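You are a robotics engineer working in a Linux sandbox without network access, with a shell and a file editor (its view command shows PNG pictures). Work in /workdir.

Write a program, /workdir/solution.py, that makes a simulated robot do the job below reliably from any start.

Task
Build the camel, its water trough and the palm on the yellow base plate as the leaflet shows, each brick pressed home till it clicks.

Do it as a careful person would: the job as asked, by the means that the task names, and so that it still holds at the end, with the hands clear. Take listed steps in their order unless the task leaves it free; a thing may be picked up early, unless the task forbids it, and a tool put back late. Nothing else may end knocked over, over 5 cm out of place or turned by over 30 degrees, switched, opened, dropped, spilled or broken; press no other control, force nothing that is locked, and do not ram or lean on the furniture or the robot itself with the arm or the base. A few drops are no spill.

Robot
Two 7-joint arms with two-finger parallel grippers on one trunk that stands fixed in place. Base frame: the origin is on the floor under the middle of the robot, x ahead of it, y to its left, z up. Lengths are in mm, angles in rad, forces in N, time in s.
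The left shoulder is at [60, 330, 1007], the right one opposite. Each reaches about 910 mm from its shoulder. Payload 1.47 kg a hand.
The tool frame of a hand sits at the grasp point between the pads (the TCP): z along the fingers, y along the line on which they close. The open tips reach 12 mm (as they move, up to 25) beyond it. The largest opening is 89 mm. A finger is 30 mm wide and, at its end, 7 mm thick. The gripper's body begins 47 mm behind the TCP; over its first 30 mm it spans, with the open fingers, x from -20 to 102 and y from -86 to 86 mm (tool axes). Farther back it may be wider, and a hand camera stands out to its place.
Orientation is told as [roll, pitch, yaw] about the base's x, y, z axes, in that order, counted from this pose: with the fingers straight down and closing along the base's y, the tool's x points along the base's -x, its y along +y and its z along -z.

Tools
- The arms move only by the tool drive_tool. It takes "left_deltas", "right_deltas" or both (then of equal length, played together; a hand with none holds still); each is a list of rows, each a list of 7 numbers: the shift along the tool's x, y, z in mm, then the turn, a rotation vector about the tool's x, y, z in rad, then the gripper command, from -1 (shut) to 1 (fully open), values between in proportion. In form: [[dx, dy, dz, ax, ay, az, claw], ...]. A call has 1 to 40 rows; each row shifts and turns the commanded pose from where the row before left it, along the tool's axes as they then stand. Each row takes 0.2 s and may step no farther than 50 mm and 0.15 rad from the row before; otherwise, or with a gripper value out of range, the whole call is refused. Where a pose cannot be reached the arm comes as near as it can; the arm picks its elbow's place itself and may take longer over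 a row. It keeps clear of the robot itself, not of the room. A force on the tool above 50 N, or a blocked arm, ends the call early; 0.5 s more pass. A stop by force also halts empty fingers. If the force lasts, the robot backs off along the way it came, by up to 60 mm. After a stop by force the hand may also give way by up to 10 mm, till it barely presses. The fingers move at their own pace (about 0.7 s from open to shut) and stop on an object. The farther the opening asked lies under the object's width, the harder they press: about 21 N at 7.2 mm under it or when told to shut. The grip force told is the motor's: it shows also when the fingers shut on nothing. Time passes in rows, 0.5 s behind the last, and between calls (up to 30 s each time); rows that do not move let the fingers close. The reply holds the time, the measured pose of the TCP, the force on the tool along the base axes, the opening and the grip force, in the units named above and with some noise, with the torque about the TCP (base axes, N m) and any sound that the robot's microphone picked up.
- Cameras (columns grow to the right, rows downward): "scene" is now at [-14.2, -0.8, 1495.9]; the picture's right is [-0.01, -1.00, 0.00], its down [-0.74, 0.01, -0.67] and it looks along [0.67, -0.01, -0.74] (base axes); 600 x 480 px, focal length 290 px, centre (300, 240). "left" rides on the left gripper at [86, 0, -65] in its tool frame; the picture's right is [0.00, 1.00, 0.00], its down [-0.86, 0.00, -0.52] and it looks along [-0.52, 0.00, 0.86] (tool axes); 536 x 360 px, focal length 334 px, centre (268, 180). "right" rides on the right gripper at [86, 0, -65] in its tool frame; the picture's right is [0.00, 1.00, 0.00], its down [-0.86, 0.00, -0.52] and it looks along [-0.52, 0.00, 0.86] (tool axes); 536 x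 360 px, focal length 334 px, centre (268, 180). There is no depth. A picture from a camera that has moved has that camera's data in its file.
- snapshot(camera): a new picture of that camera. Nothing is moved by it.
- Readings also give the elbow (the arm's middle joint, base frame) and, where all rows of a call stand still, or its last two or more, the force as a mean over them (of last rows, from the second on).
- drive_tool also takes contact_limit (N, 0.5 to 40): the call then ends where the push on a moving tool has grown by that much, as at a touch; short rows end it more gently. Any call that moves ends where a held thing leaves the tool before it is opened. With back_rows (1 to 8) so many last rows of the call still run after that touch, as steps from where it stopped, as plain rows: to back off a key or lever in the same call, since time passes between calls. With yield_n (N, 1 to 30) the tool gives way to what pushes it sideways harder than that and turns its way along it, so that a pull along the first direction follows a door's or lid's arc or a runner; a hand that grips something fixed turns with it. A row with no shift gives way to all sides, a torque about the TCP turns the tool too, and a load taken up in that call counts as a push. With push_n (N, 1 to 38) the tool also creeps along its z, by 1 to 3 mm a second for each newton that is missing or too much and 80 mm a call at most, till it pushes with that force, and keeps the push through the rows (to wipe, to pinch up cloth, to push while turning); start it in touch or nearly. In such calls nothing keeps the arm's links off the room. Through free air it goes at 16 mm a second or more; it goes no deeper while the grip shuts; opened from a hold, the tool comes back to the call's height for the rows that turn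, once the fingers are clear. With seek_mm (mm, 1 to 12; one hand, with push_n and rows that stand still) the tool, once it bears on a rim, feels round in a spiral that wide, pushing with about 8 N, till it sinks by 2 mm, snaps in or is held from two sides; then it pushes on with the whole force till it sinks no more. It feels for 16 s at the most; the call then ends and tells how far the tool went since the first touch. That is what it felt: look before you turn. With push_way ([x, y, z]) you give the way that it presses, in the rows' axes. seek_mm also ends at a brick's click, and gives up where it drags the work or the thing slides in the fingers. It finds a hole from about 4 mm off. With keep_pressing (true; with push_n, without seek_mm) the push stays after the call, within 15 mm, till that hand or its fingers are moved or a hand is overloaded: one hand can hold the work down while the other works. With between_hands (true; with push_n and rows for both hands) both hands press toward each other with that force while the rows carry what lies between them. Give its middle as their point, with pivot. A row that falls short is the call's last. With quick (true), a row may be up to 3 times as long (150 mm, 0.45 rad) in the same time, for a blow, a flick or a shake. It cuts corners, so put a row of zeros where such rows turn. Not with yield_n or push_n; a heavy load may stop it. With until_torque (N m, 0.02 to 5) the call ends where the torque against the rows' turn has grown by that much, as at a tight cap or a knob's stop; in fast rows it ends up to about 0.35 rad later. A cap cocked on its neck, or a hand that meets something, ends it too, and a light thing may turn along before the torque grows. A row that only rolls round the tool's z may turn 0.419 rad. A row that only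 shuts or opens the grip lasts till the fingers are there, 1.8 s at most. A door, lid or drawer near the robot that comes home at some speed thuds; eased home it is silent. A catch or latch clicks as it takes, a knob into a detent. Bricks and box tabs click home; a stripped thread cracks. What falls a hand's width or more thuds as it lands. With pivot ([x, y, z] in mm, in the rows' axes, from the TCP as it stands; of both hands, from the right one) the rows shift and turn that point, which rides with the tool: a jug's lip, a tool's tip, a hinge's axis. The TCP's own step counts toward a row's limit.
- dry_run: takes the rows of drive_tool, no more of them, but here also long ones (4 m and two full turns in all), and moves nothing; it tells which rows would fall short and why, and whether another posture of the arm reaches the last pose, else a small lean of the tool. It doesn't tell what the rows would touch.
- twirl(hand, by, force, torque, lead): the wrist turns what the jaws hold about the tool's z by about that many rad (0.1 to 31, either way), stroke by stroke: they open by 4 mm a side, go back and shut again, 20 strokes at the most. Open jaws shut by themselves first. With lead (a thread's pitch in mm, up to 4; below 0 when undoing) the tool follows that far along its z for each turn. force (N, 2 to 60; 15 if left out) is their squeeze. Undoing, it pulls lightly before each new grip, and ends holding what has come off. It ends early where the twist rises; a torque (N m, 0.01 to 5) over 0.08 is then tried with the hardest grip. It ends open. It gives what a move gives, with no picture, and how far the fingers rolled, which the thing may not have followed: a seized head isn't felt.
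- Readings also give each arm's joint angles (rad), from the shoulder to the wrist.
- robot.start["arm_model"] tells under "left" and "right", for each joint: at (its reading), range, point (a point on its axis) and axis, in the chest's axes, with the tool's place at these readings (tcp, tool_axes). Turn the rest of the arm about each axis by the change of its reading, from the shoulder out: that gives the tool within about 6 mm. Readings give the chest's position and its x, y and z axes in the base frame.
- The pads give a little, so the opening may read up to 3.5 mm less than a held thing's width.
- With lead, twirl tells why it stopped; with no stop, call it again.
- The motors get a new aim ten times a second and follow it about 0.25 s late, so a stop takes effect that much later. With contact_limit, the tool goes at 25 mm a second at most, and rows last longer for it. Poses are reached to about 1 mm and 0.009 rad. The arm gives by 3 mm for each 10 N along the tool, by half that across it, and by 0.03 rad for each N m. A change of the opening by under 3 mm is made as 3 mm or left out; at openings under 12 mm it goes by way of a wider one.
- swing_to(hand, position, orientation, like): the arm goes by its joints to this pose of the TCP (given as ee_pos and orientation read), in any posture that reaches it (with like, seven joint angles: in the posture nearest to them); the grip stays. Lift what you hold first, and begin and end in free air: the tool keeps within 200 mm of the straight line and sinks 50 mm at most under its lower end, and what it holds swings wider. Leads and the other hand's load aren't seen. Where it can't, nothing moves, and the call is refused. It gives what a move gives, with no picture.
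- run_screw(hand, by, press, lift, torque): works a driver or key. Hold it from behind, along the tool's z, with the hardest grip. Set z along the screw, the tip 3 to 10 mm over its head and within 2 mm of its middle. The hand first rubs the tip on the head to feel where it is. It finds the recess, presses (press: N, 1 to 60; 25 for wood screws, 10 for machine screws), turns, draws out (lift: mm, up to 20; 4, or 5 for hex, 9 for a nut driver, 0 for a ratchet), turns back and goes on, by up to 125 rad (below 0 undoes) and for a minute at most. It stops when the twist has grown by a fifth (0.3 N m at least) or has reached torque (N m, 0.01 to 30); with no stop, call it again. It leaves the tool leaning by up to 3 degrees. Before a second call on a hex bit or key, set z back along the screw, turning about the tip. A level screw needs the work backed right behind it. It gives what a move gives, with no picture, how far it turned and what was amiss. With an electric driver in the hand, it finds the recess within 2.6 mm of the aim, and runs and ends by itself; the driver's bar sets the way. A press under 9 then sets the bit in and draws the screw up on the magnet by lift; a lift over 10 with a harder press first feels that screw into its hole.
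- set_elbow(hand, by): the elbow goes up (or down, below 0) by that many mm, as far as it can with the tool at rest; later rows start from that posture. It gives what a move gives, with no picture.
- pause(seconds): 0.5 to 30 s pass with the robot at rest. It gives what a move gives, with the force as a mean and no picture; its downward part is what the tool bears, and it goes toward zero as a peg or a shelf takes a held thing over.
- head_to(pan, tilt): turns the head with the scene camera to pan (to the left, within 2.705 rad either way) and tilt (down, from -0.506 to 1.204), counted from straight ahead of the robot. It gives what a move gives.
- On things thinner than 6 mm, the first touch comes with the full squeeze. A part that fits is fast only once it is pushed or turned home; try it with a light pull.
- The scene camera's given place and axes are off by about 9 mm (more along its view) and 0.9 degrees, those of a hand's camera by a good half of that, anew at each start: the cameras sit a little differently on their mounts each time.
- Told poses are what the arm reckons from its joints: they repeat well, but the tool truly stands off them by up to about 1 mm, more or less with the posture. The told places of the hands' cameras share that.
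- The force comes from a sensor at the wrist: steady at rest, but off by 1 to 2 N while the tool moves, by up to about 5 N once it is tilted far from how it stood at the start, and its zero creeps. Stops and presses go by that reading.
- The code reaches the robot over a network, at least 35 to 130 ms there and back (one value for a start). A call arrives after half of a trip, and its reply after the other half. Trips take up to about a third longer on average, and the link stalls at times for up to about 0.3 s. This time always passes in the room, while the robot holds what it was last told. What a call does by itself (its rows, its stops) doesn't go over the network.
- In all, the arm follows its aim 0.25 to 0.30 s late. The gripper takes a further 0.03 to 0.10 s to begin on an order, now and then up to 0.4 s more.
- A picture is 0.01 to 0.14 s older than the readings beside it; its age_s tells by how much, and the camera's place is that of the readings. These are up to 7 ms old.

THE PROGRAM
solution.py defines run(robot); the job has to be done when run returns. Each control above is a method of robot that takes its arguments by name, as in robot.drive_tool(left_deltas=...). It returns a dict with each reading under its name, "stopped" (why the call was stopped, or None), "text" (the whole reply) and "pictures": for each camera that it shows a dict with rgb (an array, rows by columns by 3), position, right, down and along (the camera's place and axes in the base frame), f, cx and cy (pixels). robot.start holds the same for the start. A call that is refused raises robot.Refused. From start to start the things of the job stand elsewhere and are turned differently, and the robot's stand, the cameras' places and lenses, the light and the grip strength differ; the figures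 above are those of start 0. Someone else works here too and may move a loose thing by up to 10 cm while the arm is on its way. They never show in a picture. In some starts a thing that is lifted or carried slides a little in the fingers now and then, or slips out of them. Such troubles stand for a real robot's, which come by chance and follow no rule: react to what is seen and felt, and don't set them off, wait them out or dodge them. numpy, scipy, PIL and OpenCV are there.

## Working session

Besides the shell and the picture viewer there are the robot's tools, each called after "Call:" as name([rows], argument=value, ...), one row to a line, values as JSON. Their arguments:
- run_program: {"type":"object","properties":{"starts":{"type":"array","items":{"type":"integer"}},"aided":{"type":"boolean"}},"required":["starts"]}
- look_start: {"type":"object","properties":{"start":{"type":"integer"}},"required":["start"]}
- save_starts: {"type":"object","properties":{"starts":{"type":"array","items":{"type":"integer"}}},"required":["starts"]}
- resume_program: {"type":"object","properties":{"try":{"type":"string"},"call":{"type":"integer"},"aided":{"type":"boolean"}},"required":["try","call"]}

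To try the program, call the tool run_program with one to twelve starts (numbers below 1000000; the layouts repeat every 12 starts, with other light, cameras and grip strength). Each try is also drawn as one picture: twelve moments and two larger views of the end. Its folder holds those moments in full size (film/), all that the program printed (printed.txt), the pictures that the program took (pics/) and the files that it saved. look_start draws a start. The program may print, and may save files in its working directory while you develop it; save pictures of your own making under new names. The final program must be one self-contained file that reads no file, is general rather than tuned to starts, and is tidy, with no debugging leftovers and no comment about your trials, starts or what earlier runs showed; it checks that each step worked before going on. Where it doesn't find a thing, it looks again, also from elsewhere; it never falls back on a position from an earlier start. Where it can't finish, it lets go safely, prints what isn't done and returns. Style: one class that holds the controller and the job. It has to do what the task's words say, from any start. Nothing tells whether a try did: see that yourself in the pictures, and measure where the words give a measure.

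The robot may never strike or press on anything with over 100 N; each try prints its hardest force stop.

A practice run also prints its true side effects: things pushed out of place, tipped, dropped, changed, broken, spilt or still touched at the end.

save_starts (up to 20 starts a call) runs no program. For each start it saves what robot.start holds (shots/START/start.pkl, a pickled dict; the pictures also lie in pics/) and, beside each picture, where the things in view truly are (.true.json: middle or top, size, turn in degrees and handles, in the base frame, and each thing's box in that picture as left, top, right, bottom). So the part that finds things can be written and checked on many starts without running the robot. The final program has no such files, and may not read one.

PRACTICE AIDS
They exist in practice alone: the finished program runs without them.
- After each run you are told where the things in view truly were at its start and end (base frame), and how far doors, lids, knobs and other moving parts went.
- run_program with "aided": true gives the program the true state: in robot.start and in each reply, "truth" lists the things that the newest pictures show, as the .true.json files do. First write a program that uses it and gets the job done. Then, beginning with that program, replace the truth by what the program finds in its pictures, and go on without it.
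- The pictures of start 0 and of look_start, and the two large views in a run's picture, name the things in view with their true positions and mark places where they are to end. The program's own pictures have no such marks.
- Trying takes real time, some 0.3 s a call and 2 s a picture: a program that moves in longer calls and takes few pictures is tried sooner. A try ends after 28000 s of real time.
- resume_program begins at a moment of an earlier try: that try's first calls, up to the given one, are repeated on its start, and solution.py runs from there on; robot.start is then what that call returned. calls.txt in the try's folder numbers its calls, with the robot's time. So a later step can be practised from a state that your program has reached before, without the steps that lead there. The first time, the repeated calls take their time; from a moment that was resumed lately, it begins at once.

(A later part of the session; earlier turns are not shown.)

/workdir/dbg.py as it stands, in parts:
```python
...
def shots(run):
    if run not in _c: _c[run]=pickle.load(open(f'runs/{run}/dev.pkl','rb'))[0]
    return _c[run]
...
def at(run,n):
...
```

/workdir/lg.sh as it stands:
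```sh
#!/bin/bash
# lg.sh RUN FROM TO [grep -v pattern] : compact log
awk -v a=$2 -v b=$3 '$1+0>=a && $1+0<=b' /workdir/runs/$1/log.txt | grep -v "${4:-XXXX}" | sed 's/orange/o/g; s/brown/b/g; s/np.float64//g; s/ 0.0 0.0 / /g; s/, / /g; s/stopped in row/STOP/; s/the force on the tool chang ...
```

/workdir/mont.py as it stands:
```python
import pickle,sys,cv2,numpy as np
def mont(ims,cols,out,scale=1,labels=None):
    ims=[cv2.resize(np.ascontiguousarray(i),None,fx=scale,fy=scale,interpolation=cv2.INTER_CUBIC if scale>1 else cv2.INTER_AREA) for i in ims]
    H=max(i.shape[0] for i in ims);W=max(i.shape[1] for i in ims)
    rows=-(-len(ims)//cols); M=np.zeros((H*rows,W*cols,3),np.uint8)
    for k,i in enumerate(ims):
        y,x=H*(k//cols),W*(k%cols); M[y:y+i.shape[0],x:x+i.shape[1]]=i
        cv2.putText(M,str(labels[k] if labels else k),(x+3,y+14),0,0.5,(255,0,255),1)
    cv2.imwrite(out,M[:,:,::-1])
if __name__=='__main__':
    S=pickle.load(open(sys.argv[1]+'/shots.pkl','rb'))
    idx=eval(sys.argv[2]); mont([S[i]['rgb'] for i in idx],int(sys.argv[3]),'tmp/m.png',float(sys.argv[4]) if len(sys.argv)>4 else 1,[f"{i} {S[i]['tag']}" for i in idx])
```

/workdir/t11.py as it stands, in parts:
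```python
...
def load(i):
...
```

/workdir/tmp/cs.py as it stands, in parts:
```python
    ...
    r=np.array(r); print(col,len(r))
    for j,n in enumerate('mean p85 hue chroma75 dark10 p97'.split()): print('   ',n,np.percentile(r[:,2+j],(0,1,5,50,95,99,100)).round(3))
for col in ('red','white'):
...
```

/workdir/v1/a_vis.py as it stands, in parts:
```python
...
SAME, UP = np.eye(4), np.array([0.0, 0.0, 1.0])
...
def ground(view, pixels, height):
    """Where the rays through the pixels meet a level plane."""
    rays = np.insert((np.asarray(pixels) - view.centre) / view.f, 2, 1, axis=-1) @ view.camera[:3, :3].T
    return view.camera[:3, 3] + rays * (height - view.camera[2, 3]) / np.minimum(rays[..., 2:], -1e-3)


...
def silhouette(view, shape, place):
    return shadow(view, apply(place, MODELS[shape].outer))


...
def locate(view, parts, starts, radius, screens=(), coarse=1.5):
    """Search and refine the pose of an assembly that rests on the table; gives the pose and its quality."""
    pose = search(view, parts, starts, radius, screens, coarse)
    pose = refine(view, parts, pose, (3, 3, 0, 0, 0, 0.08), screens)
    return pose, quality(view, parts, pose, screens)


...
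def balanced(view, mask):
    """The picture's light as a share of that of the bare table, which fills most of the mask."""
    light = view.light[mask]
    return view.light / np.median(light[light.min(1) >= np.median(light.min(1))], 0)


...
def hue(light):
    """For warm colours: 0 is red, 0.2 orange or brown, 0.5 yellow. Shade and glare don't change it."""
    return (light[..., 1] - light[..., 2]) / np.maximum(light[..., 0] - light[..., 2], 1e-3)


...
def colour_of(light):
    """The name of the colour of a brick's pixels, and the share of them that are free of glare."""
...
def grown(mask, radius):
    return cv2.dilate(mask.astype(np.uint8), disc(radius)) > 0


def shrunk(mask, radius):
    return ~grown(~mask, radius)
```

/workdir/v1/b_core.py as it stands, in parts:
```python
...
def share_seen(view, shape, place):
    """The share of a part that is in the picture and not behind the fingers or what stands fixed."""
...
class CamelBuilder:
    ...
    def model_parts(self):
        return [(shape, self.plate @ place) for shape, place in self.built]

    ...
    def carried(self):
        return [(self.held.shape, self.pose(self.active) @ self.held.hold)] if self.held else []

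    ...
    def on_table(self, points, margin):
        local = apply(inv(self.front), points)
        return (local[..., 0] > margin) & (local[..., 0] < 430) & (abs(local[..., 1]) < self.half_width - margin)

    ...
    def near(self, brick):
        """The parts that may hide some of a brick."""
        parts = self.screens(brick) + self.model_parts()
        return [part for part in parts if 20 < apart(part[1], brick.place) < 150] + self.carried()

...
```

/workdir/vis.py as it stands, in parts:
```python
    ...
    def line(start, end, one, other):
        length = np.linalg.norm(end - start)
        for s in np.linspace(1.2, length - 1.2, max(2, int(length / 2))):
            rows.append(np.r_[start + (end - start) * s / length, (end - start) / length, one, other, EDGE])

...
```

```bash
cd /workdir && python sm.py 014; ./lg.sh 014_start2 0 430 "^ *[0-9]* *[0-9.]* *\. \|model \|hold \|press\|let_go\|line_up\|standing" 230 | grep -v "LOOK" | head -90
```

```text
start0 t 1078.8 step 20  | 1: S bring | 6: miss(0.2,4.4) aboveF miss(0.1,3.6) aboveT | 9: S miss(3.1,0.5) aboveT | 10: aboveT | 11: swing | 12: S | 19: S
start1 t 1072.7 step 20  | 0: swing | 1: S bring PICKF@92 S | 6: miss(0.6,3.5) aboveT | 9: miss(0.1,4.2) HANG@381 aboveT | 12: S | 14: swing PICKF@527 miss(0.0,4.9) | 16: S miss(-0.1,4.8) | 17: S
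start2 t 1090.2 step 10  | 0: swing | 1: S bring | 2: swing | 6: S miss(0.7,3.1) aboveT | 9: miss(3.1,0.3) aboveT | 10: SURVEY@394 SURVEY@413 SURVEY@433 SURVEY@453 SURVEY@473 SURVEY@493 SURVEY@513 SURVEY@533 SURVEY@553 swing SURVEY@574 SURVEY@594 SURVEY@614 SURVEY@634 SURVEY@654
start3 t 1021.7 step 20  | 0: swing swing | 1: bring | 2: miss(0.0,3.9) | 6: miss(0.1,3.4) aboveT | 9: S miss(3.5,-0.2) aboveT | 12: S | 13: miss(2.7,1.1) aboveT | 19: S | 20: PICKF@731 SURVEY@731
start4 t 1061.3 step 20  | 0: swing | 1: sh PICKF@63 S bring | 5: swing | 6: miss(0.5,3.5) aboveT | 9: S PICKF@353 miss(3.1,-0.0) aboveT | 12: S | 16: S | 17: SURVEY@634
start6 t 235.4 step 1  | 0: swing | 1: bring LOSE@80 TRAVELF@83 LINEF@83 aboveF aboveF
start7 t 1064.5 step 20  | 0: swing | 1: S bring | 6: miss(0.8,3.3) aboveT | 8: miss(0.0,4.0) | 9: miss(2.6,0.7) aboveT | 13: miss(2.5,1.1) aboveT aboveF | 14: miss(0.0,4.6) | 18: S miss(0.2,4.5) | 19: S | 20: miss(0.0,5.1)
start8 t 1030.2 step 20  | 0: swing | 1: S bring | 6: miss(0.4,3.7) aboveT | 9: sh PICKF@335 S | 12: S | 14: miss(0.0,4.4) | 17: miss(0.1,4.7) | 18: S | 19: S
 3 14.1 SWING left [-0.442 0.185 0.126 1.742 -0.024 1.22 -1.885] 0 -353.2 1285.0] chest position: [0.2 -0.1 1006.9] chest axes: [[1.0 0.0 0.0] [0.0 1.0 0.0] [0.0 0.0 1.0]] head pan tilt: [-0.037 0.745]
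 5 15.2 > calibrate right
 20 39.5 < calibrate (<view> <view> <view> <view> <view>)
 20 39.5 > feel_table right (<view> <view> <view> <view> <view>)
 20 39.5 table 1 new ['<blue 2x2 [570.1 -93.87 740.0 53.78]>'] gone [] 3.9s
 25 55.8 table 1 new ['<blue 2x2 [570.1 -93.89 740.26 53.73]>'] gone [] 0.7s
 25 55.8 > survey right
 28 59.9 table 5 new ['<green 2x4 [839.27 -203.07 740.26 83.36]>' '<o 2x2 [551.88 -207.43 740.26 19.95]>' '<o 2x2 sloped [732.24 -216.39 740.26 -72.84]>' '<b 2x2 [651.74 -197.91 740.26 73.56]>'] gone [] 1.3s
 31 64.3 table 10 new ['<white 2x2 [716.65 -376.79 740.26 23.8]>' '<b 2x2 [588.44 -364.03 740.26 75.83]>' '<o 2x2 [736.96 -287.01 740.26 81.52]>' '<green 2x2 [599.65 -288.75 740.26 -4.11]>' '<white 2x2 [667.94 -305.82 740.26 0.16]
 34 68.0 table 11 new ['<b 2x2 [716.51 -376.77 740.26 22.53]>' '<o 2x3 sloped [571.86 -451.35 740.26 -105.23]>'] gone [] 0.6s
 34 68.0 > calibrate left
 50 95.9 < calibrate (<view> <view> <view> <view> <view>)
 50 95.9 > survey left
 53 104.7 table 15 new ['<b 2x2 [580.3 194.9 740.26 34.34]>' '<o 2x2 [718.43 231.31 740.26 15.05]>' '<o 2x2 sloped [658.28 228.57 740.26 94.33]>' '<o 2x8 [774.26 210.35 740.26 92.26]>'] gone [] 4.6s
 56 110.4 table 19 new ['<red 2x2 [590.92 352.26 740.26 3.84]>' '<green 2x4 [727.87 392.72 740.26 60.76]>' '<o 2x2 [643.24 359.47 740.26 75.0]>' '<b 2x2 [666.37 287.97 740.26 86.1]>'] gone [] 1.6s
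 59 115.0 table 20 new ['<b 2x2 [621.74 460.95 740.26 84.68]>'] gone [] 1.1s
 59 115.0 == ADVANCE step 1 b 2x2 brick cpu 20
 59 115.0 > choose_site
 59 115.0 < choose_site [600.65 14.82 740.26 -90.05]
 59 115.0 > shift <blue 2x2 [570.1 -93.89 740.26 53.73]>
 59 115.0 > pick right <blue 2x2 [570.1 -93.89 740.26 53.73]> [0.0 0.0 28.9 180.0 0.0 0.0] [0.0 -0.0 28.9 -180.0 0.0 0.0]
 68 135.9 < pick True
 68 135.9 > put_down right
 75 147.4 < shift True
 75 147.4 == ADVANCE step 1 b 2x2 brick cpu 24
 75 147.4 > choose_site
 75 147.4 < choose_site [600.65 14.82 740.26 -90.05]
 75 147.4 > bring_plate
 86 170.1 == ADVANCE step 1 b 2x2 brick cpu 27
 86 170.1 > pick right <b 2x2 [651.93 -198.1 740.26 73.39]> [0.0 0.0 33.0 180.0 0.0 180.0] [0.0 -0.0 33.0 180.0 0.0 180.0]
 89 174.6 table 20 new [] gone [] 2.3s
 94 182.9 < pick True
 116 204.3 == ADVANCE step 2 b 2x2 brick cpu 32
 116 204.3 > pick left <b 2x2 [580.34 194.48 740.26 33.99]> [0.0 0.0 33.0 180.0 0.0 -90.0] [0.0 -0.0 33.0 180.0 0.0 -90.0]
 118 210.6 SWING right [-0.248 0.183 -0.087 1.744 0.019 1.215 1.23] 0.0 -359.8 1286.1] chest position: [0.2 -0.1 1006.9] chest axes: [[1.0 0.0 0.0] [0.0 1.0 0.0] [0.0 0.0 1.0]] head pan tilt: [0.002 0.82]
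 121 214.2 table 19 new [] gone [] 2.5s
 126 222.8 < pick True
 148 242.4 == ADVANCE step 3 blue 2x2 brick cpu 38
 148 242.4 > pick right <blue 2x2 [651.05 -381.51 740.26 99.17]> [0.0 0.0 33.0 180.0 0.0 180.0] [0.0 -0.0 33.0 180.0 0.0 180.0]
 157 258.2 < pick True
 178 278.1 == ADVANCE step 4 o 2x2 brick cpu 41
 178 278.1 > pick right <o 2x2 [551.95 -207.46 740.26 20.73]> [0.0 0.0 29.0 180.0 0.0 -90.0] [0.0 -0.0 29.0 180.0 0.0 -90.0]
 186 289.8 < pick True
 205 309.2 == ADVANCE step 5 o 2x2 brick cpu 45
 205 309.2 > pick right <o 2x2 [736.96 -287.01 740.26 81.52]> [0.0 0.0 29.0 180.0 0.0 180.0] [0.0 -0.0 29.0 180.0 0.0 180.0]
 208 314.1 table 16 new ['<yellow 2x2 [668.11 -305.27 740.26 0.09]>'] gone [] 1.7s
 213 322.2 < pick True
 235 343.3 == ADVANCE step 6 o 2x8 brick cpu 49
 235 343.3 > shift <o 2x8 [774.3 210.02 740.26 92.26]>
 235 343.3 > pick left <o 2x8 [774.3 210.02 740.26 92.26]> [40.0 0.0 28.9 180.0 0.0 0.0] [-40.0 -0.0 28.9 -180.0 0.0 0.0]
 239 354.4 table 15 new [] gone [] 11.5s
 242 365.8 table 15 new [] gone [] 6.4s
 247 378.9 < pick True
 247 378.9 > put_down left
 250 381.7 table 14 new [] gone [] 10.7s
 254 399.2 < shift True
 254 399.2 == ADVANCE step 6 o 2x8 brick cpu 77
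 254 399.2 > pick left <o 2x8 [710.94 111.74 740.26 92.28]> [16.0 0.0 29.0 180.0 0.0 180.0] [16.0 -0.0 29.0 180.0 0.0 180.0]
 257 405.8 table 15 new [] gone [] 3.4s
 262 415.4 < pick True
 297 450.2 == ADVANCE step 7 o 2x2 sloped brick cpu 84
 297 450.2 > pick left <o 2x2 sloped [658.35 228.66 740.26 95.2]> [-2.0 -0.0 29.0 180.0 0.0 180.0] [-2.0 -0.0 29.0 180.0 0.0 180.0]
 300 454.2 table 14 new [] gone [] 10.0s
 305 470.3 < pick True
 323 486.8 == ADVANCE step 8 red 2x2 brick cpu 95
 323 486.8 > pick left <red 2x2 [590.78 352.69 740.26 3.33]> [1.0 0.0 29.0 180.0 0.0 0.0] [-1.0 -0.0 29.0 -180.0 0.0 0.0]
 326 491.7 table 13 new [] gone [] 6.8s
 331 502.5 < pick True
 353 525.1 == ADVANCE step 9 o 2x2 sloped brick cpu 103
 353 525.1 > pick right <o 2x2 sloped [732.6 -215.16 740.26 -72.95]> [1.0 0.0 29.0 180.0 0.0 0.0] [-1.0 -0.0 29.0 -180.0 0.0 0.0]
 357 533.1 table 12 new [] gone [] 2.4s
 362 541.4 < pick True
 394 572.3 == ADVANCE step 10 white 2x2 brick cpu 108
 394 572.3 > survey right (0 -45 45 90 -90)
 403 584.8 > survey left (0 -45 45 90 -90)
 407 593.6 table 11 new [] gone [] 2.4s
 410 598.6 table 11 new [] gone [] 3.4s
 413 605.0 == ADVANCE step 10 white 2x2 brick cpu 117
 413 605.0 > survey right (-45 90 -90 0 45)
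 423 621.3 > survey left (-45 90 -90 0 45)
 427 628.1 table 11 new [] gone [] 3.6s
 430 634.5 table 11 new [] gone [] 2.9s
```

```bash
cd /workdir && grep LOOK runs/014_start2/log.txt | awk '{print $1,$4,$5,$6,$7,$8,$9,$10}' | awk '$1<70 || ($1>390 && $1<430)'; cat t5.py | head -40
```

```text
8 right [698.9 -129.6 959.9 -179.89 15.13 -89.87]
11 right [663.0 -29.8 833.8 179.71 -0.23 -108.21]
14 right [663.0 -29.8 833.8 180.0 -0.11 -18.6]
17 right [662.6 -30.0 833.7 179.89 0.11 71.54]
20 right [662.7 -29.8 833.3 -179.89 0.11 161.44]
25 right [637.8 29.9 825.1 179.71 -0.11 -89.93]
28 right [678.4 -197.0 1012.0 -179.77 0.11 -89.99]
31 right [680.0 -346.4 1011.7 -179.77 0.11 -89.99]
34 right [680.4 -496.7 1012.0 -179.77 0.11 -89.99]
38 left [715.5 108.6 961.1 -179.83 15.01 89.47]
41 left [670.1 14.0 838.9 -179.89 0.0 107.92]
44 left [670.3 14.0 838.7 -179.89 0.0 17.91]
47 left [670.3 14.0 838.4 -179.77 0.11 -72.0]
50 left [670.1 13.7 838.6 179.89 0.11 -162.07]
53 left [679.6 202.0 1011.4 179.89 0.17 90.33]
56 left [679.2 351.8 1011.5 179.89 0.11 90.33]
59 left [680.1 501.6 1011.5 -179.6 -0.23 90.27]
63 right [570.0 -93.6 813.5 -180.0 0.29 53.49]
394 right [597.4 28.9 878.9 -180.0 -0.17 -90.1]
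397 right [677.4 -126.4 1021.3 179.89 -15.07 0.09]
400 right [677.4 -276.9 1022.0 179.89 -15.07 0.09]
403 right [677.3 -426.6 1022.2 179.89 -15.07 0.09]
407 left [677.0 133.1 1021.1 -179.83 -14.78 -0.09]
410 left [677.1 283.3 1021.3 -179.83 -14.78 -0.09]
413 left [677.2 433.1 1021.1 -179.71 -14.78 -0.09]
417 right [677.3 -125.0 1020.8 180.0 -15.01 -45.18]
420 right [678.2 -274.2 1020.5 180.0 -15.01 -45.01]
423 right [678.9 -423.9 1020.5 180.0 -15.07 -45.01]
427 left [677.6 135.8 1021.5 -179.89 -15.07 -45.24]
import pickle,time,sys
from a_vis import *
from mont import mont
np.set_printoptions(precision=2,suppress=True,linewidth=200)
def pr(T): return np.r_[T[:3,3],np.degrees(Rotation.from_matrix(T[:3,:3]).as_euler('xyz'))].round(1)
def draw(view,items,scale=2):
    im=cv2.resize(view.rgb.astype(np.uint8),None,fx=scale,fy=scale,interpolation=cv2.INTER_CUBIC)
    for parts,pose in items:
        e=visible_edges(view,parts,pose)
        for (u,v),k in zip(project(view,apply(pose,e.points)),e.kinds):
            cv2.circle(im,(int(round(((u+.5)*scale-.5)*16)),int(round(((v+.5)*scale-.5)*16))),8,[(255,0,255),(0,255,255),(0,255,0),(255,0,0)][int(k)],-1,cv2.LINE_AA,4)
    return im
DOWN=frame(turn=(0,np.pi,0))
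def tip(w): return np.interp(w,[0,16,32,48,64,82.8,88.7],[24.5,25.1,24.9,23.3,20.2,14.7,12.4])
def hview(p,mount):
    v=make_view(p,mount); w=p['width']; v.tool=p['tool']
    for sg in(-1,1):
        P=np.array([(x,sg*y,z) for x in(-16,16) for y,z in((w/2-1,tip(w)+1),(w/2+9,tip(w)+1),(w/2-1,-40),(w/2+45,-40))])
        v.free[shadow(v,apply(p['tool'],P))]=0
    return v
if __name__=='__main__':
    ims=[]
    for i in range(12):
        S,M=pickle.load(open(f'runs/008_start{i}/shots.pkl','rb'))
        v=make_view(S[0]); t=time.time(); lf=[('leaflet',SAME)]
        L,q=locate(v,lf,turned(flat(850,40,740),range(-30,31,3)),200,coarse=2)
        h=hview(S[3],M['right']); L2,q2=locate(h,lf,turned(L,np.arange(-3,3.1,.5)),35,coarse=2)
        h3=hview(S[10],M['left']); L3,q3=locate(h3,lf,turned(L,np.arange(-3,3.1,.5)),35,coarse=2)
        print(i,pr(L),round(q,2),pr(L2),round(q2,2),pr(L3),round(q3,2),round(time.time()-t,1),v.floor,h.floor)
        ims.append(draw(v,[(lf,L)],2)[200:500,380:800])
    mont(ims,4,'tmp/m.png',1)
```

```bash
cd /workdir && python dbg.py 014_start2 "[31,208,400,420]" 2 1.5 raw
```

```text
(no output)
```

View /workdir/tmp/m.png

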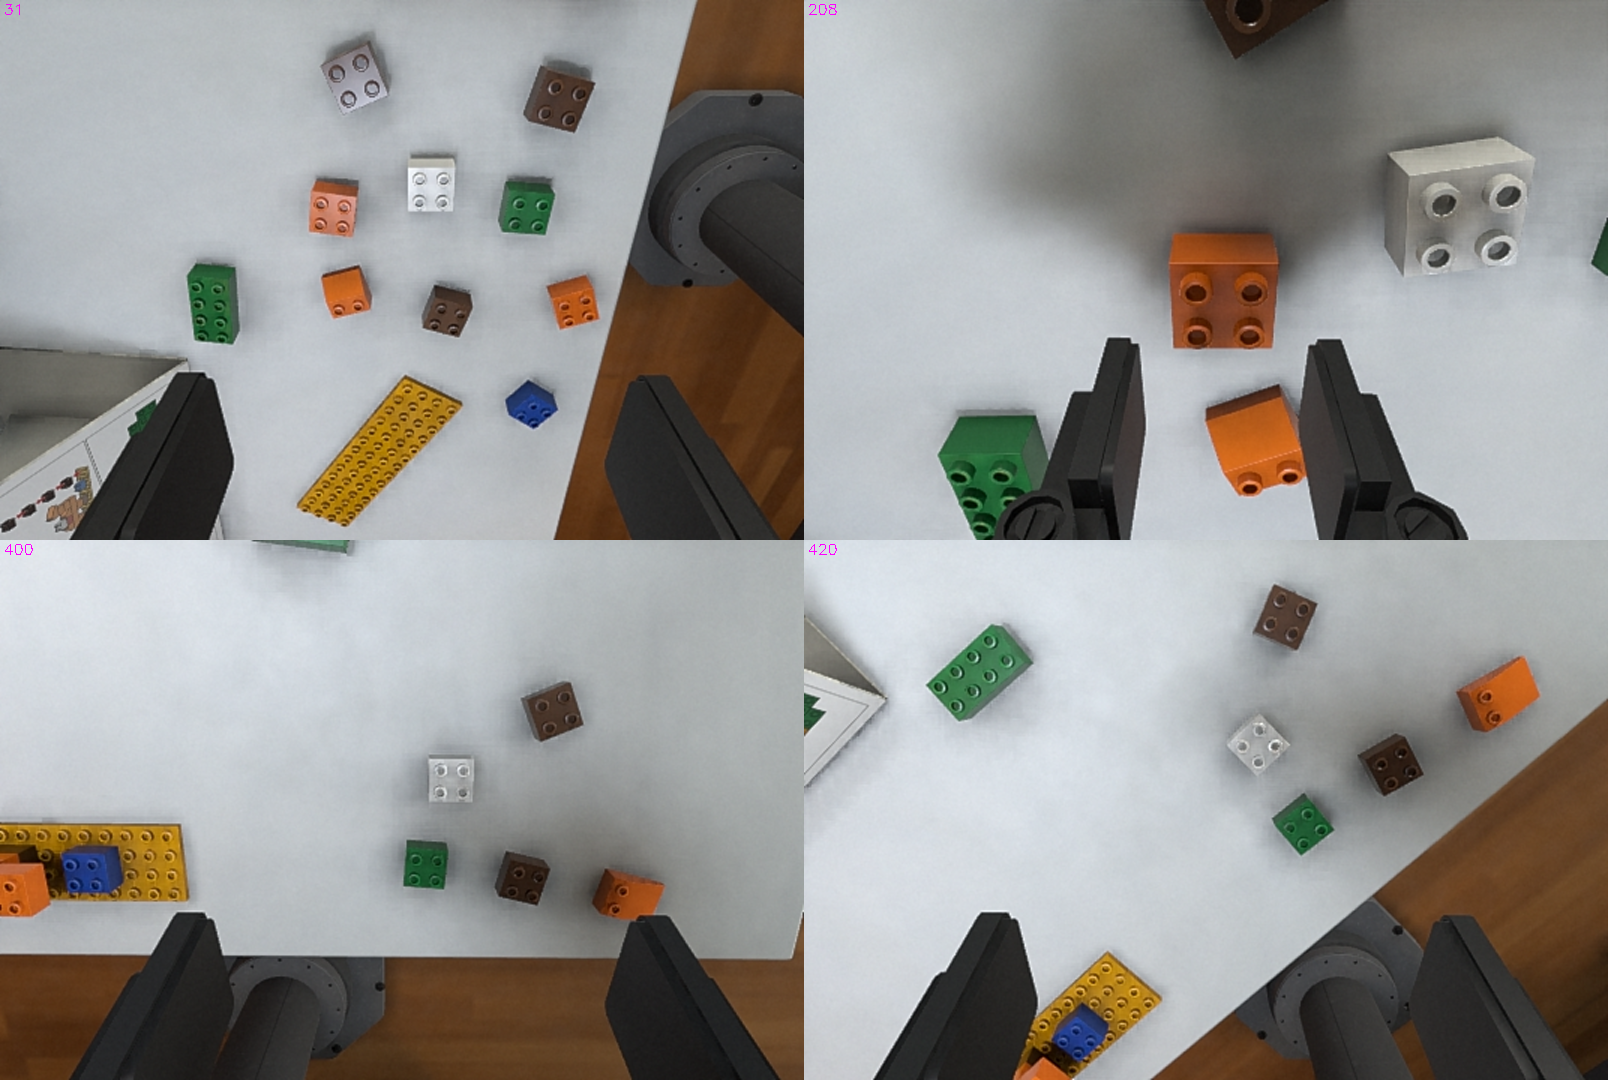

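```bash
cd /workdir
cat > t16.py <<'E'
from dbg import *
import sys
out=[]
for run in sys.argv[2:]:
    S=shots(run)
    for s in S:
        if not s[4]['loose'] or s[4]['front'] is None: continue
        c,v=at(run,s[0])
        scale = v.f / norm(ground(v, v.centre, c.table) - v.camera[:3, 3])
        spots = ground(v, np.indices(v.free.shape)[::-1].transpose(1, 2, 0), c.table)
        v.fixed = c.model_parts() + c.carried() + [("leaflet", c.leaflet)]
        cand=[b for b in c.loose if share_seen(v,b.shape,b.place)>0.8]
        if not cand: continue
        v.seen = (v.free > 0) & ~grown(np.any([silhouette(v, *part) for part in v.fixed], 0), 2 * scale)
        v.seen &= norm(spots - v.camera[:3, 3], axis=2) < 520
        unknown = v.seen & c.on_table(spots, 8)
        if unknown.sum()<2000: continue
        sh=balanced(v,unknown)
        for b in cand:
            pose,q=locate(v,[(b.shape,SAME)],[b.place],4,c.near(b))
            if q<0.45: continue
            light=sh[shrunk(silhouette(v,b.shape,pose),2)&v.seen]
            if len(light)>30:
                idx=np.random.default_rng(0).permutation(len(light))[:400]
                out.append((run,s[0],b.colour,b.shape,b.place[:2,3].copy(),norm(v.camera[:3,3]-pose[:3,3]),light[idx]))
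pickle.dump(out,open(sys.argv[1],'wb')); print(len(out))
E
(timeout 560 python t16.py tmp/colA.pkl 014_start0 014_start1 014_start2 014_start3 014_start4 014_start6 012_start5 &  timeout 560 python t16.py tmp/colB.pkl 014_start7 014_start8 013_start5 013_start6 013_start0 013_start2; wait)
```

```text
419
1104
```

```bash
cd /workdir && F='^ *[0-9]* *[0-9.]* *\. [rl] 1 REL'; for a in "014_start3 715 750" "014_start4 625 660" "014_start1 84 100" "014_start1 520 535" "014_start4 58 70" "014_start4 345 360" "014_start8 328 342"; do echo "--- $a"; ./lg.sh $a "$F\|model \|hold \|press\|let_go\|line_up\|standing\|LOOK" 200 | head -14; done
```

```text
--- 014_start3 715 750
 727 953.3 == ADVANCE step 20 green 2x2 brick cpu 123
 727 953.3 > pick right <green 2x2 [576.9 -291.42 739.76 78.67]> [0.0 0.0 29.0 180.0 0.0 180.0] [0.0 -0.0 29.0 180.0 0.0 180.0]
 731 962.8 table 0 new [] gone ['<green 2x2 [576.9 -291.42 739.76 78.67]>'] 0.7s
 731 962.8 < pick False
 731 962.8 == ADVANCE step 20 green 2x2 brick cpu 124
 731 962.8 > survey right (-45 90 -90 0 45)
 734 967.1 table 1 new ['<green 2x2 [661.63 -247.53 739.76 76.7]>'] gone [] 0.5s
 740 975.2 > survey left (-45 90 -90 0 45)
 750 988.4 == ADVANCE step 20 green 2x2 brick cpu 128
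 750 988.4 > pick right <green 2x2 [662.44 -247.61 739.76 77.75]> [0.0 0.0 29.0 180.0 0.0 180.0] [0.0 -0.0 29.0 180.0 0.0 180.0]
--- 014_start4 625 660
 634 863.6 == ADVANCE step 17 b 2x2 brick cpu 118
 634 863.6 > survey right (0 -45 45 90 -90)
 644 882.3 > survey left (0 -45 45 90 -90)
 651 895.5 table 4 new ['<b 2x2 [695.91 449.85 739.96 4.77]>'] gone [] 0.2s
 654 899.4 == ADVANCE step 17 b 2x2 brick cpu 121
 654 899.4 > pick left <b 2x2 [696.02 449.41 739.96 4.17]> [0.0 0.0 29.0 180.0 0.0 -90.0] [0.0 -0.0 29.0 180.0 0.0 -90.0]
--- 014_start1 84 100
 89 195.8 == ADVANCE step 1 b 2x2 brick cpu 42
 89 195.8 > pick right <b 2x2 [617.66 -135.76 740.36 58.43]> [0.0 0.0 33.0 180.0 0.0 180.0] [0.0 -0.0 33.0 180.0 0.0 180.0]
 92 199.5 table 20 new ['<b 2x2 [564.02 -125.95 740.36 67.21]>'] gone ['<b 2x2 [617.66 -135.76 740.36 58.43]>'] 0.6s
 92 199.5 < pick False
 92 199.5 == ADVANCE step 1 b 2x2 brick cpu 44
 92 199.5 > shift <b 2x2 [564.02 -125.95 740.36 67.21]>
 92 199.5 > pick right <b 2x2 [564.02 -125.95 740.36 67.21]> [0.0 0.0 28.9 180.0 0.0 0.0] [0.0 -0.0 28.9 -180.0 0.0 0.0]
 100 213.5 < pick True
 100 213.5 > put_down right
--- 014_start1 520 535
 522 724.0 == ADVANCE step 14 b 2x2 brick cpu 115
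 522 724.0 > pick left <b 2x2 [775.83 301.41 740.36 -0.51]> [0.0 0.0 33.0 180.0 0.0 -90.0] [0.0 -0.0 33.0 180.0 0.0 -90.0]
 524 730.7 SWING right [-0.244 0.18 -0.093 1.751 0.019 1.211 1.229] .0 -360.0 1286.2] chest position: [0.0 -0.1 1007.0] chest axes: [[1.0 0.0 0.0] [0.0 1.0 0.0] [0.0 0.0 1.0]] head pan tilt: [0.002 0.
 527 734.4 < pick False
 527 734.4 == ADVANCE step 14 b 2x2 brick cpu 117
 527 734.4 > pick left <b 2x2 [712.87 314.51 740.36 117.73]> [0.0 0.0 33.0 180.0 0.0 180.0] [0.0 -0.0 33.0 180.0 0.0 180.0]
 530 738.8 table 7 new [] gone [] 2.3s
 535 747.1 < pick True
--- 014_start4 58 70
 59 122.1 table 20 new ['<white 2x2 [695.75 449.95 739.96 3.51]>'] gone [] 0.5s
 59 122.1 == ADVANCE step 1 b 2x2 brick cpu 27
 59 122.1 > choose_site
 59 122.1 < choose_site [600.64 0.1 739.96 -90.0]
 59 122.1 > shift <b 2x2 [585.7 -99.47 739.96 62.63]>
 59 122.1 > pick right <b 2x2 [585.7 -99.47 739.96 62.63]> [0.0 0.0 28.9 180.0 0.0 0.0] [0.0 -0.0 28.9 -180.0 0.0 0.0]
 63 136.2 table 20 new ['<b 2x2 [635.67 -127.37 739.96 66.68]>'] gone ['<b 2x2 [585.7 -99.47 739.96 62.63]>'] 0.8s
 63 136.2 < pick False
 63 136.2 < shift True
 63 136.2 == ADVANCE step 1 b 2x2 brick cpu 30
 63 136.2 > choose_site
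 63 136.2 < choose_site [600.64 0.1 739.96 -90.0]
 63 136.2 > shift <b 2x2 [635.67 -127.37 739.96 66.68]>
 63 136.2 > pick right <b 2x2 [635.67 -127.37 739.96 66.68]> [-0.0 0.0 28.9 180.0 0.0 90.0] [-0.0 -0.0 28.9 180.0 0.0 90.0]
--- 014_start4 345 360
 348 497.8 . r 8 [728.5 -141.2 778.1] F [0.7 -0.4 1.2] M [-0.08 0.1 0.1] w 32.3 g 27.9 STOP 5 (right hand): touch
 350 500.4 < shift True
 350 500.4 == ADVANCE step 9 o 2x2 sloped brick cpu 76
 350 500.4 > pick right <o 2x2 sloped [725.91 -146.52 739.96 -116.09]> [1.0 0.0 29.0 180.0 0.0 0.0] [-1.0 -0.0 29.0 -180.0 0.0 0.0]
 353 503.5 table 12 new ['<o 2x2 sloped [732.3 -129.26 739.96 -113.79]>'] gone ['<o 2x2 sloped [725.91 -146.52 739.96 -116.09]>'] 1.2s
 353 503.5 < pick False
 353 503.5 == ADVANCE step 9 o 2x2 sloped brick cpu 77
 353 503.5 > pick right <o 2x2 sloped [732.3 -129.26 739.96 -113.79]> [1.0 0.0 29.0 180.0 0.0 0.0] [-1.0 -0.0 29.0 -180.0 0.0 0.0]
 356 507.1 table 12 new [] gone [] 2.9s
--- 014_start8 328 342
 331 447.6 == ADVANCE step 9 o 2x2 sloped brick cpu 62
 331 447.6 > shift <o 2x2 sloped [831.02 -191.36 740.46 -91.64]>
 331 447.6 > pick right <o 2x2 sloped [831.02 -191.36 740.46 -91.64]> [-0.0 1.05 29.73 180.0 -20.0 90.0] [-11.16 -0.0 27.58 160.0 0.0 90.0]
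 335 456.6 table 12 new ['<o 2x2 sloped [850.98 -284.52 740.46 -70.23]>'] gone ['<o 2x2 sloped [831.02 -191.36 740.46 -91.64]>'] 5.7s
 335 456.6 < pick False
 335 456.6 < shift True
 335 456.6 == ADVANCE step 9 o 2x2 sloped brick cpu 68
 335 456.6 > shift <o 2x2 sloped [850.98 -284.52 740.46 -70.23]>
 335 456.6 > pick right <o 2x2 sloped [850.98 -284.52 740.46 -70.23]> [-0.0 1.05 29.73 180.0 -20.0 90.0] [-11.16 -0.0 27.58 160.0 0.0 90.0]
 338 465.6 table 12 new [] gone [] 2.6s
```

```bash
cd /workdir && cat > t17.py <<'E'
from dbg import *
from collections import Counter,defaultdict
D=pickle.load(open('tmp/colA.pkl','rb'))+pickle.load(open('tmp/colB.pkl','rb'))
groups=[]
for d in D:
    g=next((g for g in groups if g[0][0]==d[0] and norm(g[0][4]-d[4])<6 and g[0][3]==d[3]),None)
    if g is None: groups.append([d])
    else: g.append(d)
L=[]
for g in groups:
    best=max(g,key=lambda d:colour_of(d[6])[1]); lab=colour_of(best[6])[0]
    if lab=='yellow': lab='white'
    for d in g: L.append((lab,d))
def feats(light):
    purity = np.ptp(light, axis=1) / (light.max(1) + 0.02)
    tinted = light[purity >= np.percentile(purity, 70)]
    chroma = np.median(tinted - tinted.min(1, keepdims=True), 0)
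    return np.percentile(purity,85),hue(chroma),np.percentile(np.ptp(light,axis=1),75),np.percentile(light.max(1),75),np.percentile(light.max(1),10),purity.mean()
if __name__=='__main__':
    import matplotlib; matplotlib.use('Agg'); import matplotlib.pyplot as P
    f,ax=P.subplots(1,3,figsize=(16,6)); col=dict(white='k',brown='saddlebrown',orange='orange',red='r',green='g',blue='b')
    for lab,d in L:
        x=feats(d[6])
        if lab in('green','blue'): ax[0].plot(x[0],0.9,'.',c=col[lab]); continue
        m='.' if d[5]>200 else 'x'
        ax[0].plot(x[0],np.clip(x[1],-.3,1.2),m,c=col[lab]); ax[1].plot(x[0],x[2],m,c=col[lab]); ax[2].plot(x[0],x[4],m,c=col[lab])
    for a,t in zip(ax,('hue','chroma75','max10')): a.set_xlabel('purity85'); a.set_ylabel(t); a.grid()
    P.tight_layout(); P.savefig('tmp/m.png',dpi=90)
E
python t17.py
```

```text
Traceback (most recent call last):
  File "/workdir/t17.py", line 20, in <module>
    import matplotlib; matplotlib.use('Agg'); import matplotlib.pyplot as P
    ^^^^^^^^^^^^^^^^^
ModuleNotFoundError: No module named 'matplotlib'
```

View /workdir/tmp/m.png

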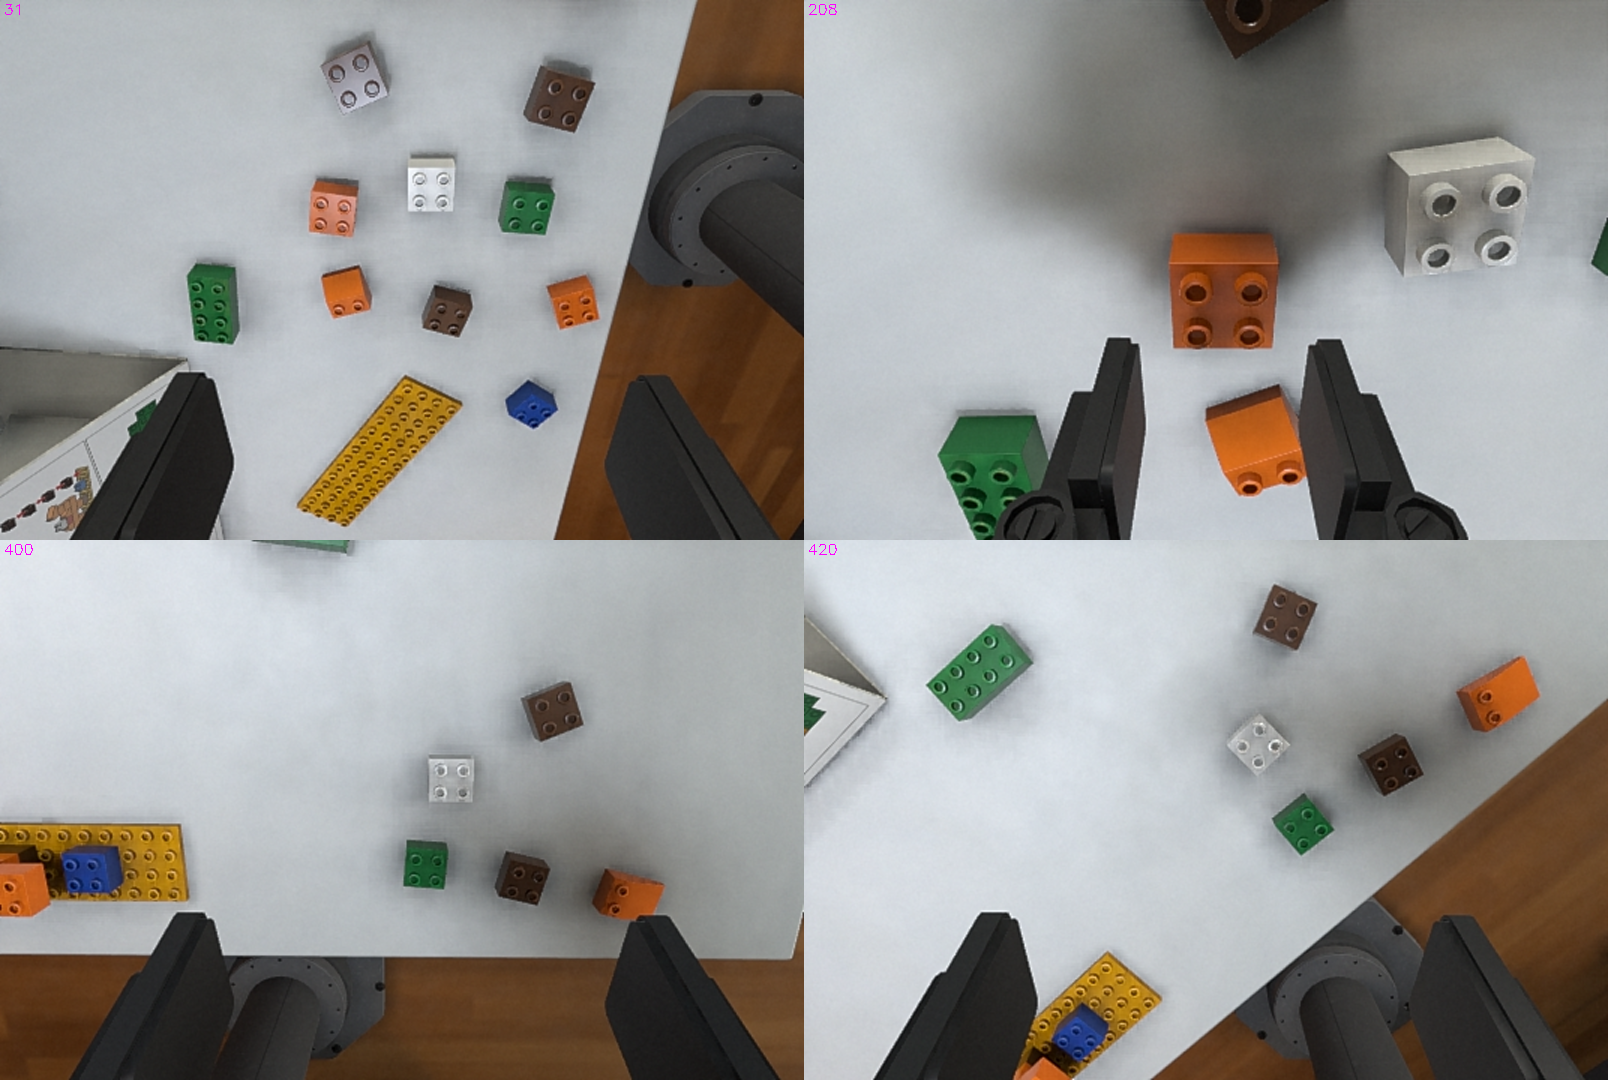

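```bash
cd /workdir && cat > plot.py <<'E'
import numpy as np,cv2
COL=dict(white=(0,0,0),brown=(19,69,139),orange=(0,165,255),red=(0,0,255),green=(0,160,0),blue=(255,0,0))
def scatter(pts,xr,yr,title,W=420,H=400):
    im=np.full((H,W,3),255,np.uint8)
    X=lambda x:int(35+(np.clip(x,*xr)-xr[0])/(xr[1]-xr[0])*(W-45)); Y=lambda y:int(H-20-(np.clip(y,*yr)-yr[0])/(yr[1]-yr[0])*(H-40))
    for x in np.linspace(*xr,6): cv2.line(im,(X(x),20),(X(x),H-20),(220,)*3); cv2.putText(im,'%.2g'%x,(X(x)-10,H-5),0,.4,0)
    for y in np.linspace(*yr,11): cv2.line(im,(35,Y(y)),(W-10,Y(y)),(220,)*3); cv2.putText(im,'%.2f'%y,(0,Y(y)+4),0,.4,0)
    for x,y,c,big in pts: cv2.circle(im,(X(x),Y(y)),3 if big else 1,COL.get(c,c),1 if big else -1)
    cv2.putText(im,title,(40,14),0,.5,0); return im
E
python - <<'E'
import os; os.chdir('/workdir')
from t17 import *
from plot import *
F=[(feats(d[6]),lab,d[5]<200) for lab,d in L]
ims=[scatter([(f[0],f[k],l,b) for f,l,b in F if l not in('green','blue')],(0,1),r,t) for k,r,t in((1,(-.3,1.2),'hue vs purity85'),(2,(0,1),'chroma75'),(4,(0,1),'max10'))]
cv2.imwrite('tmp/m.png',np.hstack(ims))
print({l:round(min(f[0] for f,ll,b in F if ll==l),2) for l in COL})
E
```

```text
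{'white': np.float32(0.03), 'brown': np.float32(0.1), 'orange': np.float32(0.52), 'red': np.float32(0.71), 'green': np.float32(0.27), 'blue': np.float32(0.75)}
```

View /workdir/tmp/m.png

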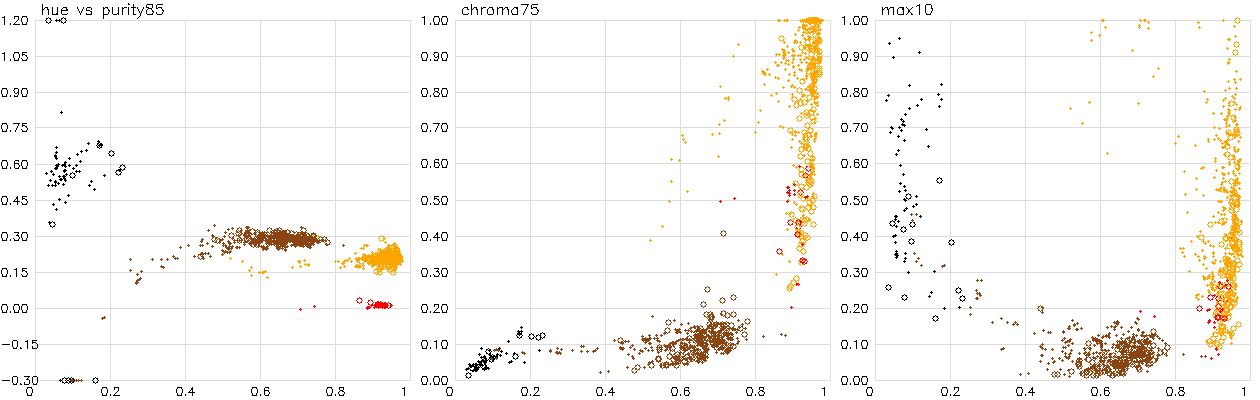

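```bash
cd /workdir && python - <<'E'
from t17 import *
for lab,d in L:
    f=feats(d[6])
    if (lab=='brown' and (f[0]>0.79 or f[2]>0.22)) or (lab=='orange' and f[2]<0.3) or (lab=='white' and f[1]<0) or (lab=='green' and f[0]<0.45): print(lab,d[0],d[1],d[2],d[3],d[4].round(),round(d[5]),np.round(f,2))
E
```

```text
orange 014_start0 73 orange 2x2 [ 690. -313.] 200 [0.89 0.2  0.25 0.27 0.11 0.83]
white 014_start0 433 white 2x2 [ 637. -401.] 160 [  0.16 -34.94   0.06   0.7    0.17   0.08]
brown 014_start0 261 brown 2x2 [582. 188.] 286 [0.82 0.26 0.12 0.16 0.07 0.66]
brown 014_start0 282 brown 2x2 [582. 188.] 286 [0.88 0.2  0.12 0.17 0.07 0.67]
brown 014_start0 305 brown 2x2 [581. 189.] 284 [0.87 0.21 0.13 0.18 0.06 0.67]
brown 014_start1 530 brown 2x2 [777. 302.] 161 [0.74 0.3  0.23 0.3  0.14 0.67]
brown 014_start1 258 brown 2x2 [713. 314.] 178 [0.72 0.32 0.41 0.66 0.11 0.62]
green 014_start2 574 green 2x4 [728. 393.] 372 [ 0.35 77.63  0.27  1.08  0.47  0.29]
green 014_start2 614 green 2x4 [728. 393.] 372 [ 0.35 76.56  0.26  1.02  0.46  0.29]
orange 014_start3 451 orange 2x2 [764. 157.] 156 [0.91 0.19 0.28 0.31 0.1  0.85]
white 014_start3 392 white 2x2 [ 645. -415.] 154 [  0.09 -40.77   0.08   0.99   0.51   0.06]
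green 014_start4 644 green 2x4 [ 709. -344.] 382 [  0.39 148.28   0.19   0.78   0.37   0.28]
green 012_start5 368 green 2x4 [ 780. -345.] 373 [  0.37 133.38   0.2    0.89   0.4    0.27]
green 012_start5 385 green 2x4 [ 779. -345.] 334 [ 0.34 95.85  0.16  1.    0.39  0.23]
green 012_start5 408 green 2x4 [ 780. -346.] 372 [  0.36 133.06   0.2    0.92   0.43   0.26]
green 012_start5 428 green 2x4 [ 780. -345.] 373 [  0.35 125.58   0.2    0.91   0.41   0.26]
green 012_start5 465 green 2x4 [ 780. -345.] 333 [ 0.36 95.44  0.16  0.99  0.36  0.25]
green 012_start5 378 green 2x4 [790. 322.] 382 [  0.37 113.88   0.23   0.8    0.37   0.3 ]
green 012_start5 418 green 2x4 [790. 322.] 383 [  0.38 125.12   0.22   0.81   0.35   0.29]
green 012_start5 438 green 2x4 [789. 323.] 382 [  0.39 115.33   0.22   0.81   0.34   0.29]
green 012_start5 455 green 2x4 [791. 323.] 342 [ 0.27 80.02  0.19  1.15  0.49  0.2 ]
green 012_start5 495 green 2x4 [789. 323.] 342 [ 0.27 82.57  0.19  1.14  0.51  0.21]
orange 014_start7 62 orange 2x2 [694. 191.] 520 [0.86 0.17 0.29 0.34 0.23 0.78]
brown 014_start7 613 brown 2x2 [771. 280.] 163 [0.71 0.3  0.22 0.33 0.1  0.59]
brown 014_start7 238 brown 2x2 [703. 313.] 170 [0.67 0.31 0.25 0.38 0.11 0.53]
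orange 014_start8 440 orange 2x2 [784. 136.] 153 [0.9  0.19 0.27 0.29 0.12 0.86]
white 014_start8 37 white 2x2 [ 616. -393.] 380 [ 0.07 -4.41  0.04  1.03  0.6   0.03]
white 014_start8 121 white 2x2 [ 617. -393.] 134 [  0.08 -14.3    0.03   0.62   0.23   0.05]
white 014_start8 383 white 2x2 [ 615. -393.] 150 [ 0.1  -6.42  0.06  0.83  0.39  0.06]
orange 013_start0 71 orange 2x2 [ 690. -313.] 200 [0.89 0.2  0.26 0.27 0.1  0.83]
```

```bash
cd /workdir && python - <<'E'
from t17 import *
from plot import *
def f2(light):
    purity = np.ptp(light, axis=1) / (light.max(1) + 0.02)
    return np.median(purity),np.median(np.ptp(light,axis=1))
for q in (50,60,70):
    def f2(light):
        purity = np.ptp(light, axis=1) / (light.max(1) + 0.02)
        return np.percentile(purity,q),np.percentile(np.ptp(light,axis=1),q)
    for w in (0.5,1,1.5,2):
        s={l:np.sort([f2(d[6])@np.array([1,w]) for lab,d in L if lab==l]) for l in('brown','orange')}
        print(q,w,s['brown'][-3:].round(2),s['orange'][:3].round(2))
E
```

```text
50 0.5 [0.79 0.79 0.81] [0.43 0.53 0.55]
50 1 [0.87 0.87 0.91] [0.57 0.69 0.74]
50 1.5 [0.94 0.98 1.  ] [0.7  0.84 0.93]
50 2 [1.01 1.08 1.1 ] [0.84 1.   1.12]
60 0.5 [0.82 0.83 0.83] [0.51 0.59 0.65]
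60 1 [0.9  0.94 0.98] [0.66 0.77 0.87]
60 1.5 [0.97 1.04 1.12] [0.82 0.95 1.09]
60 2 [1.05 1.14 1.27] [0.98 1.12 1.29]
70 0.5 [0.84 0.84 0.87] [0.59 0.67 0.7 ]
70 1 [0.92 0.95 1.04] [0.77 0.87 0.94]
70 1.5 [1.   1.07 1.22] [0.95 1.08 1.18]
70 2 [1.11 1.18 1.4 ] [1.14 1.28 1.35]
```

```bash
cd /workdir && grep -h "standing_proud\|ADVANCE" runs/014_start*/log.txt | grep "<" | awk '{print $NF}' | sort -n | awk '{a[NR]=$1} END{for(i=1;i<=NR;i+=8) printf "%s ", a[i]; print a[NR], NR}'; for s in 0 1 2 3 4 6 7 8; do awk -v s=$s '/ADVANCE/{st=$6} /< press (True|False)/{c=$5; lv=$9} /< press_from_above/{c="ab"$5} /< standing_proud/{ if ($5>0.9 && c!="False") print "start",s,"call",$1,"step",st,c,lv,"proud",$5}' runs/014_start$s/log.txt; done; python dbg.py 014_start6 "[113]" 1 2.5 raw
```

```text
-0.74 -0.49 -0.41 -0.38 -0.32 -0.28 -0.22 -0.17 -0.15 -0.12 -0.04 0.0] 0.0] 0.0] 0.0] 0.07 0.13 0.19 0.25 0.31 0.53 2.14 2.92 90.0] 90.0] 90.0] 90.0] 90.0] 90.0] 90.0] 180.0] 180.0] 180.0] 180.0] 180.0] 180.0] 180.0] 180.0] 180.0] 304
start 0 call 277 step 6 abFalse 4.4 proud 3.95
start 0 call 279 step 6 abFalse 4.4 proud 3.93
start 0 call 453 step 10 True 3.0 proud 2.54
start 6 call 113 step 1 True 0.7 proud 2.14
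start 6 call 132 step 1 abFalse 0.7 proud 2.01
start 6 call 150 step 1 abFalse 0.7 proud 2.04
start 7 call 519 step 13 abTrue 1.1 proud 1.51
start 7 call 536 step 13 abFalse 1.1 proud 1.04
```

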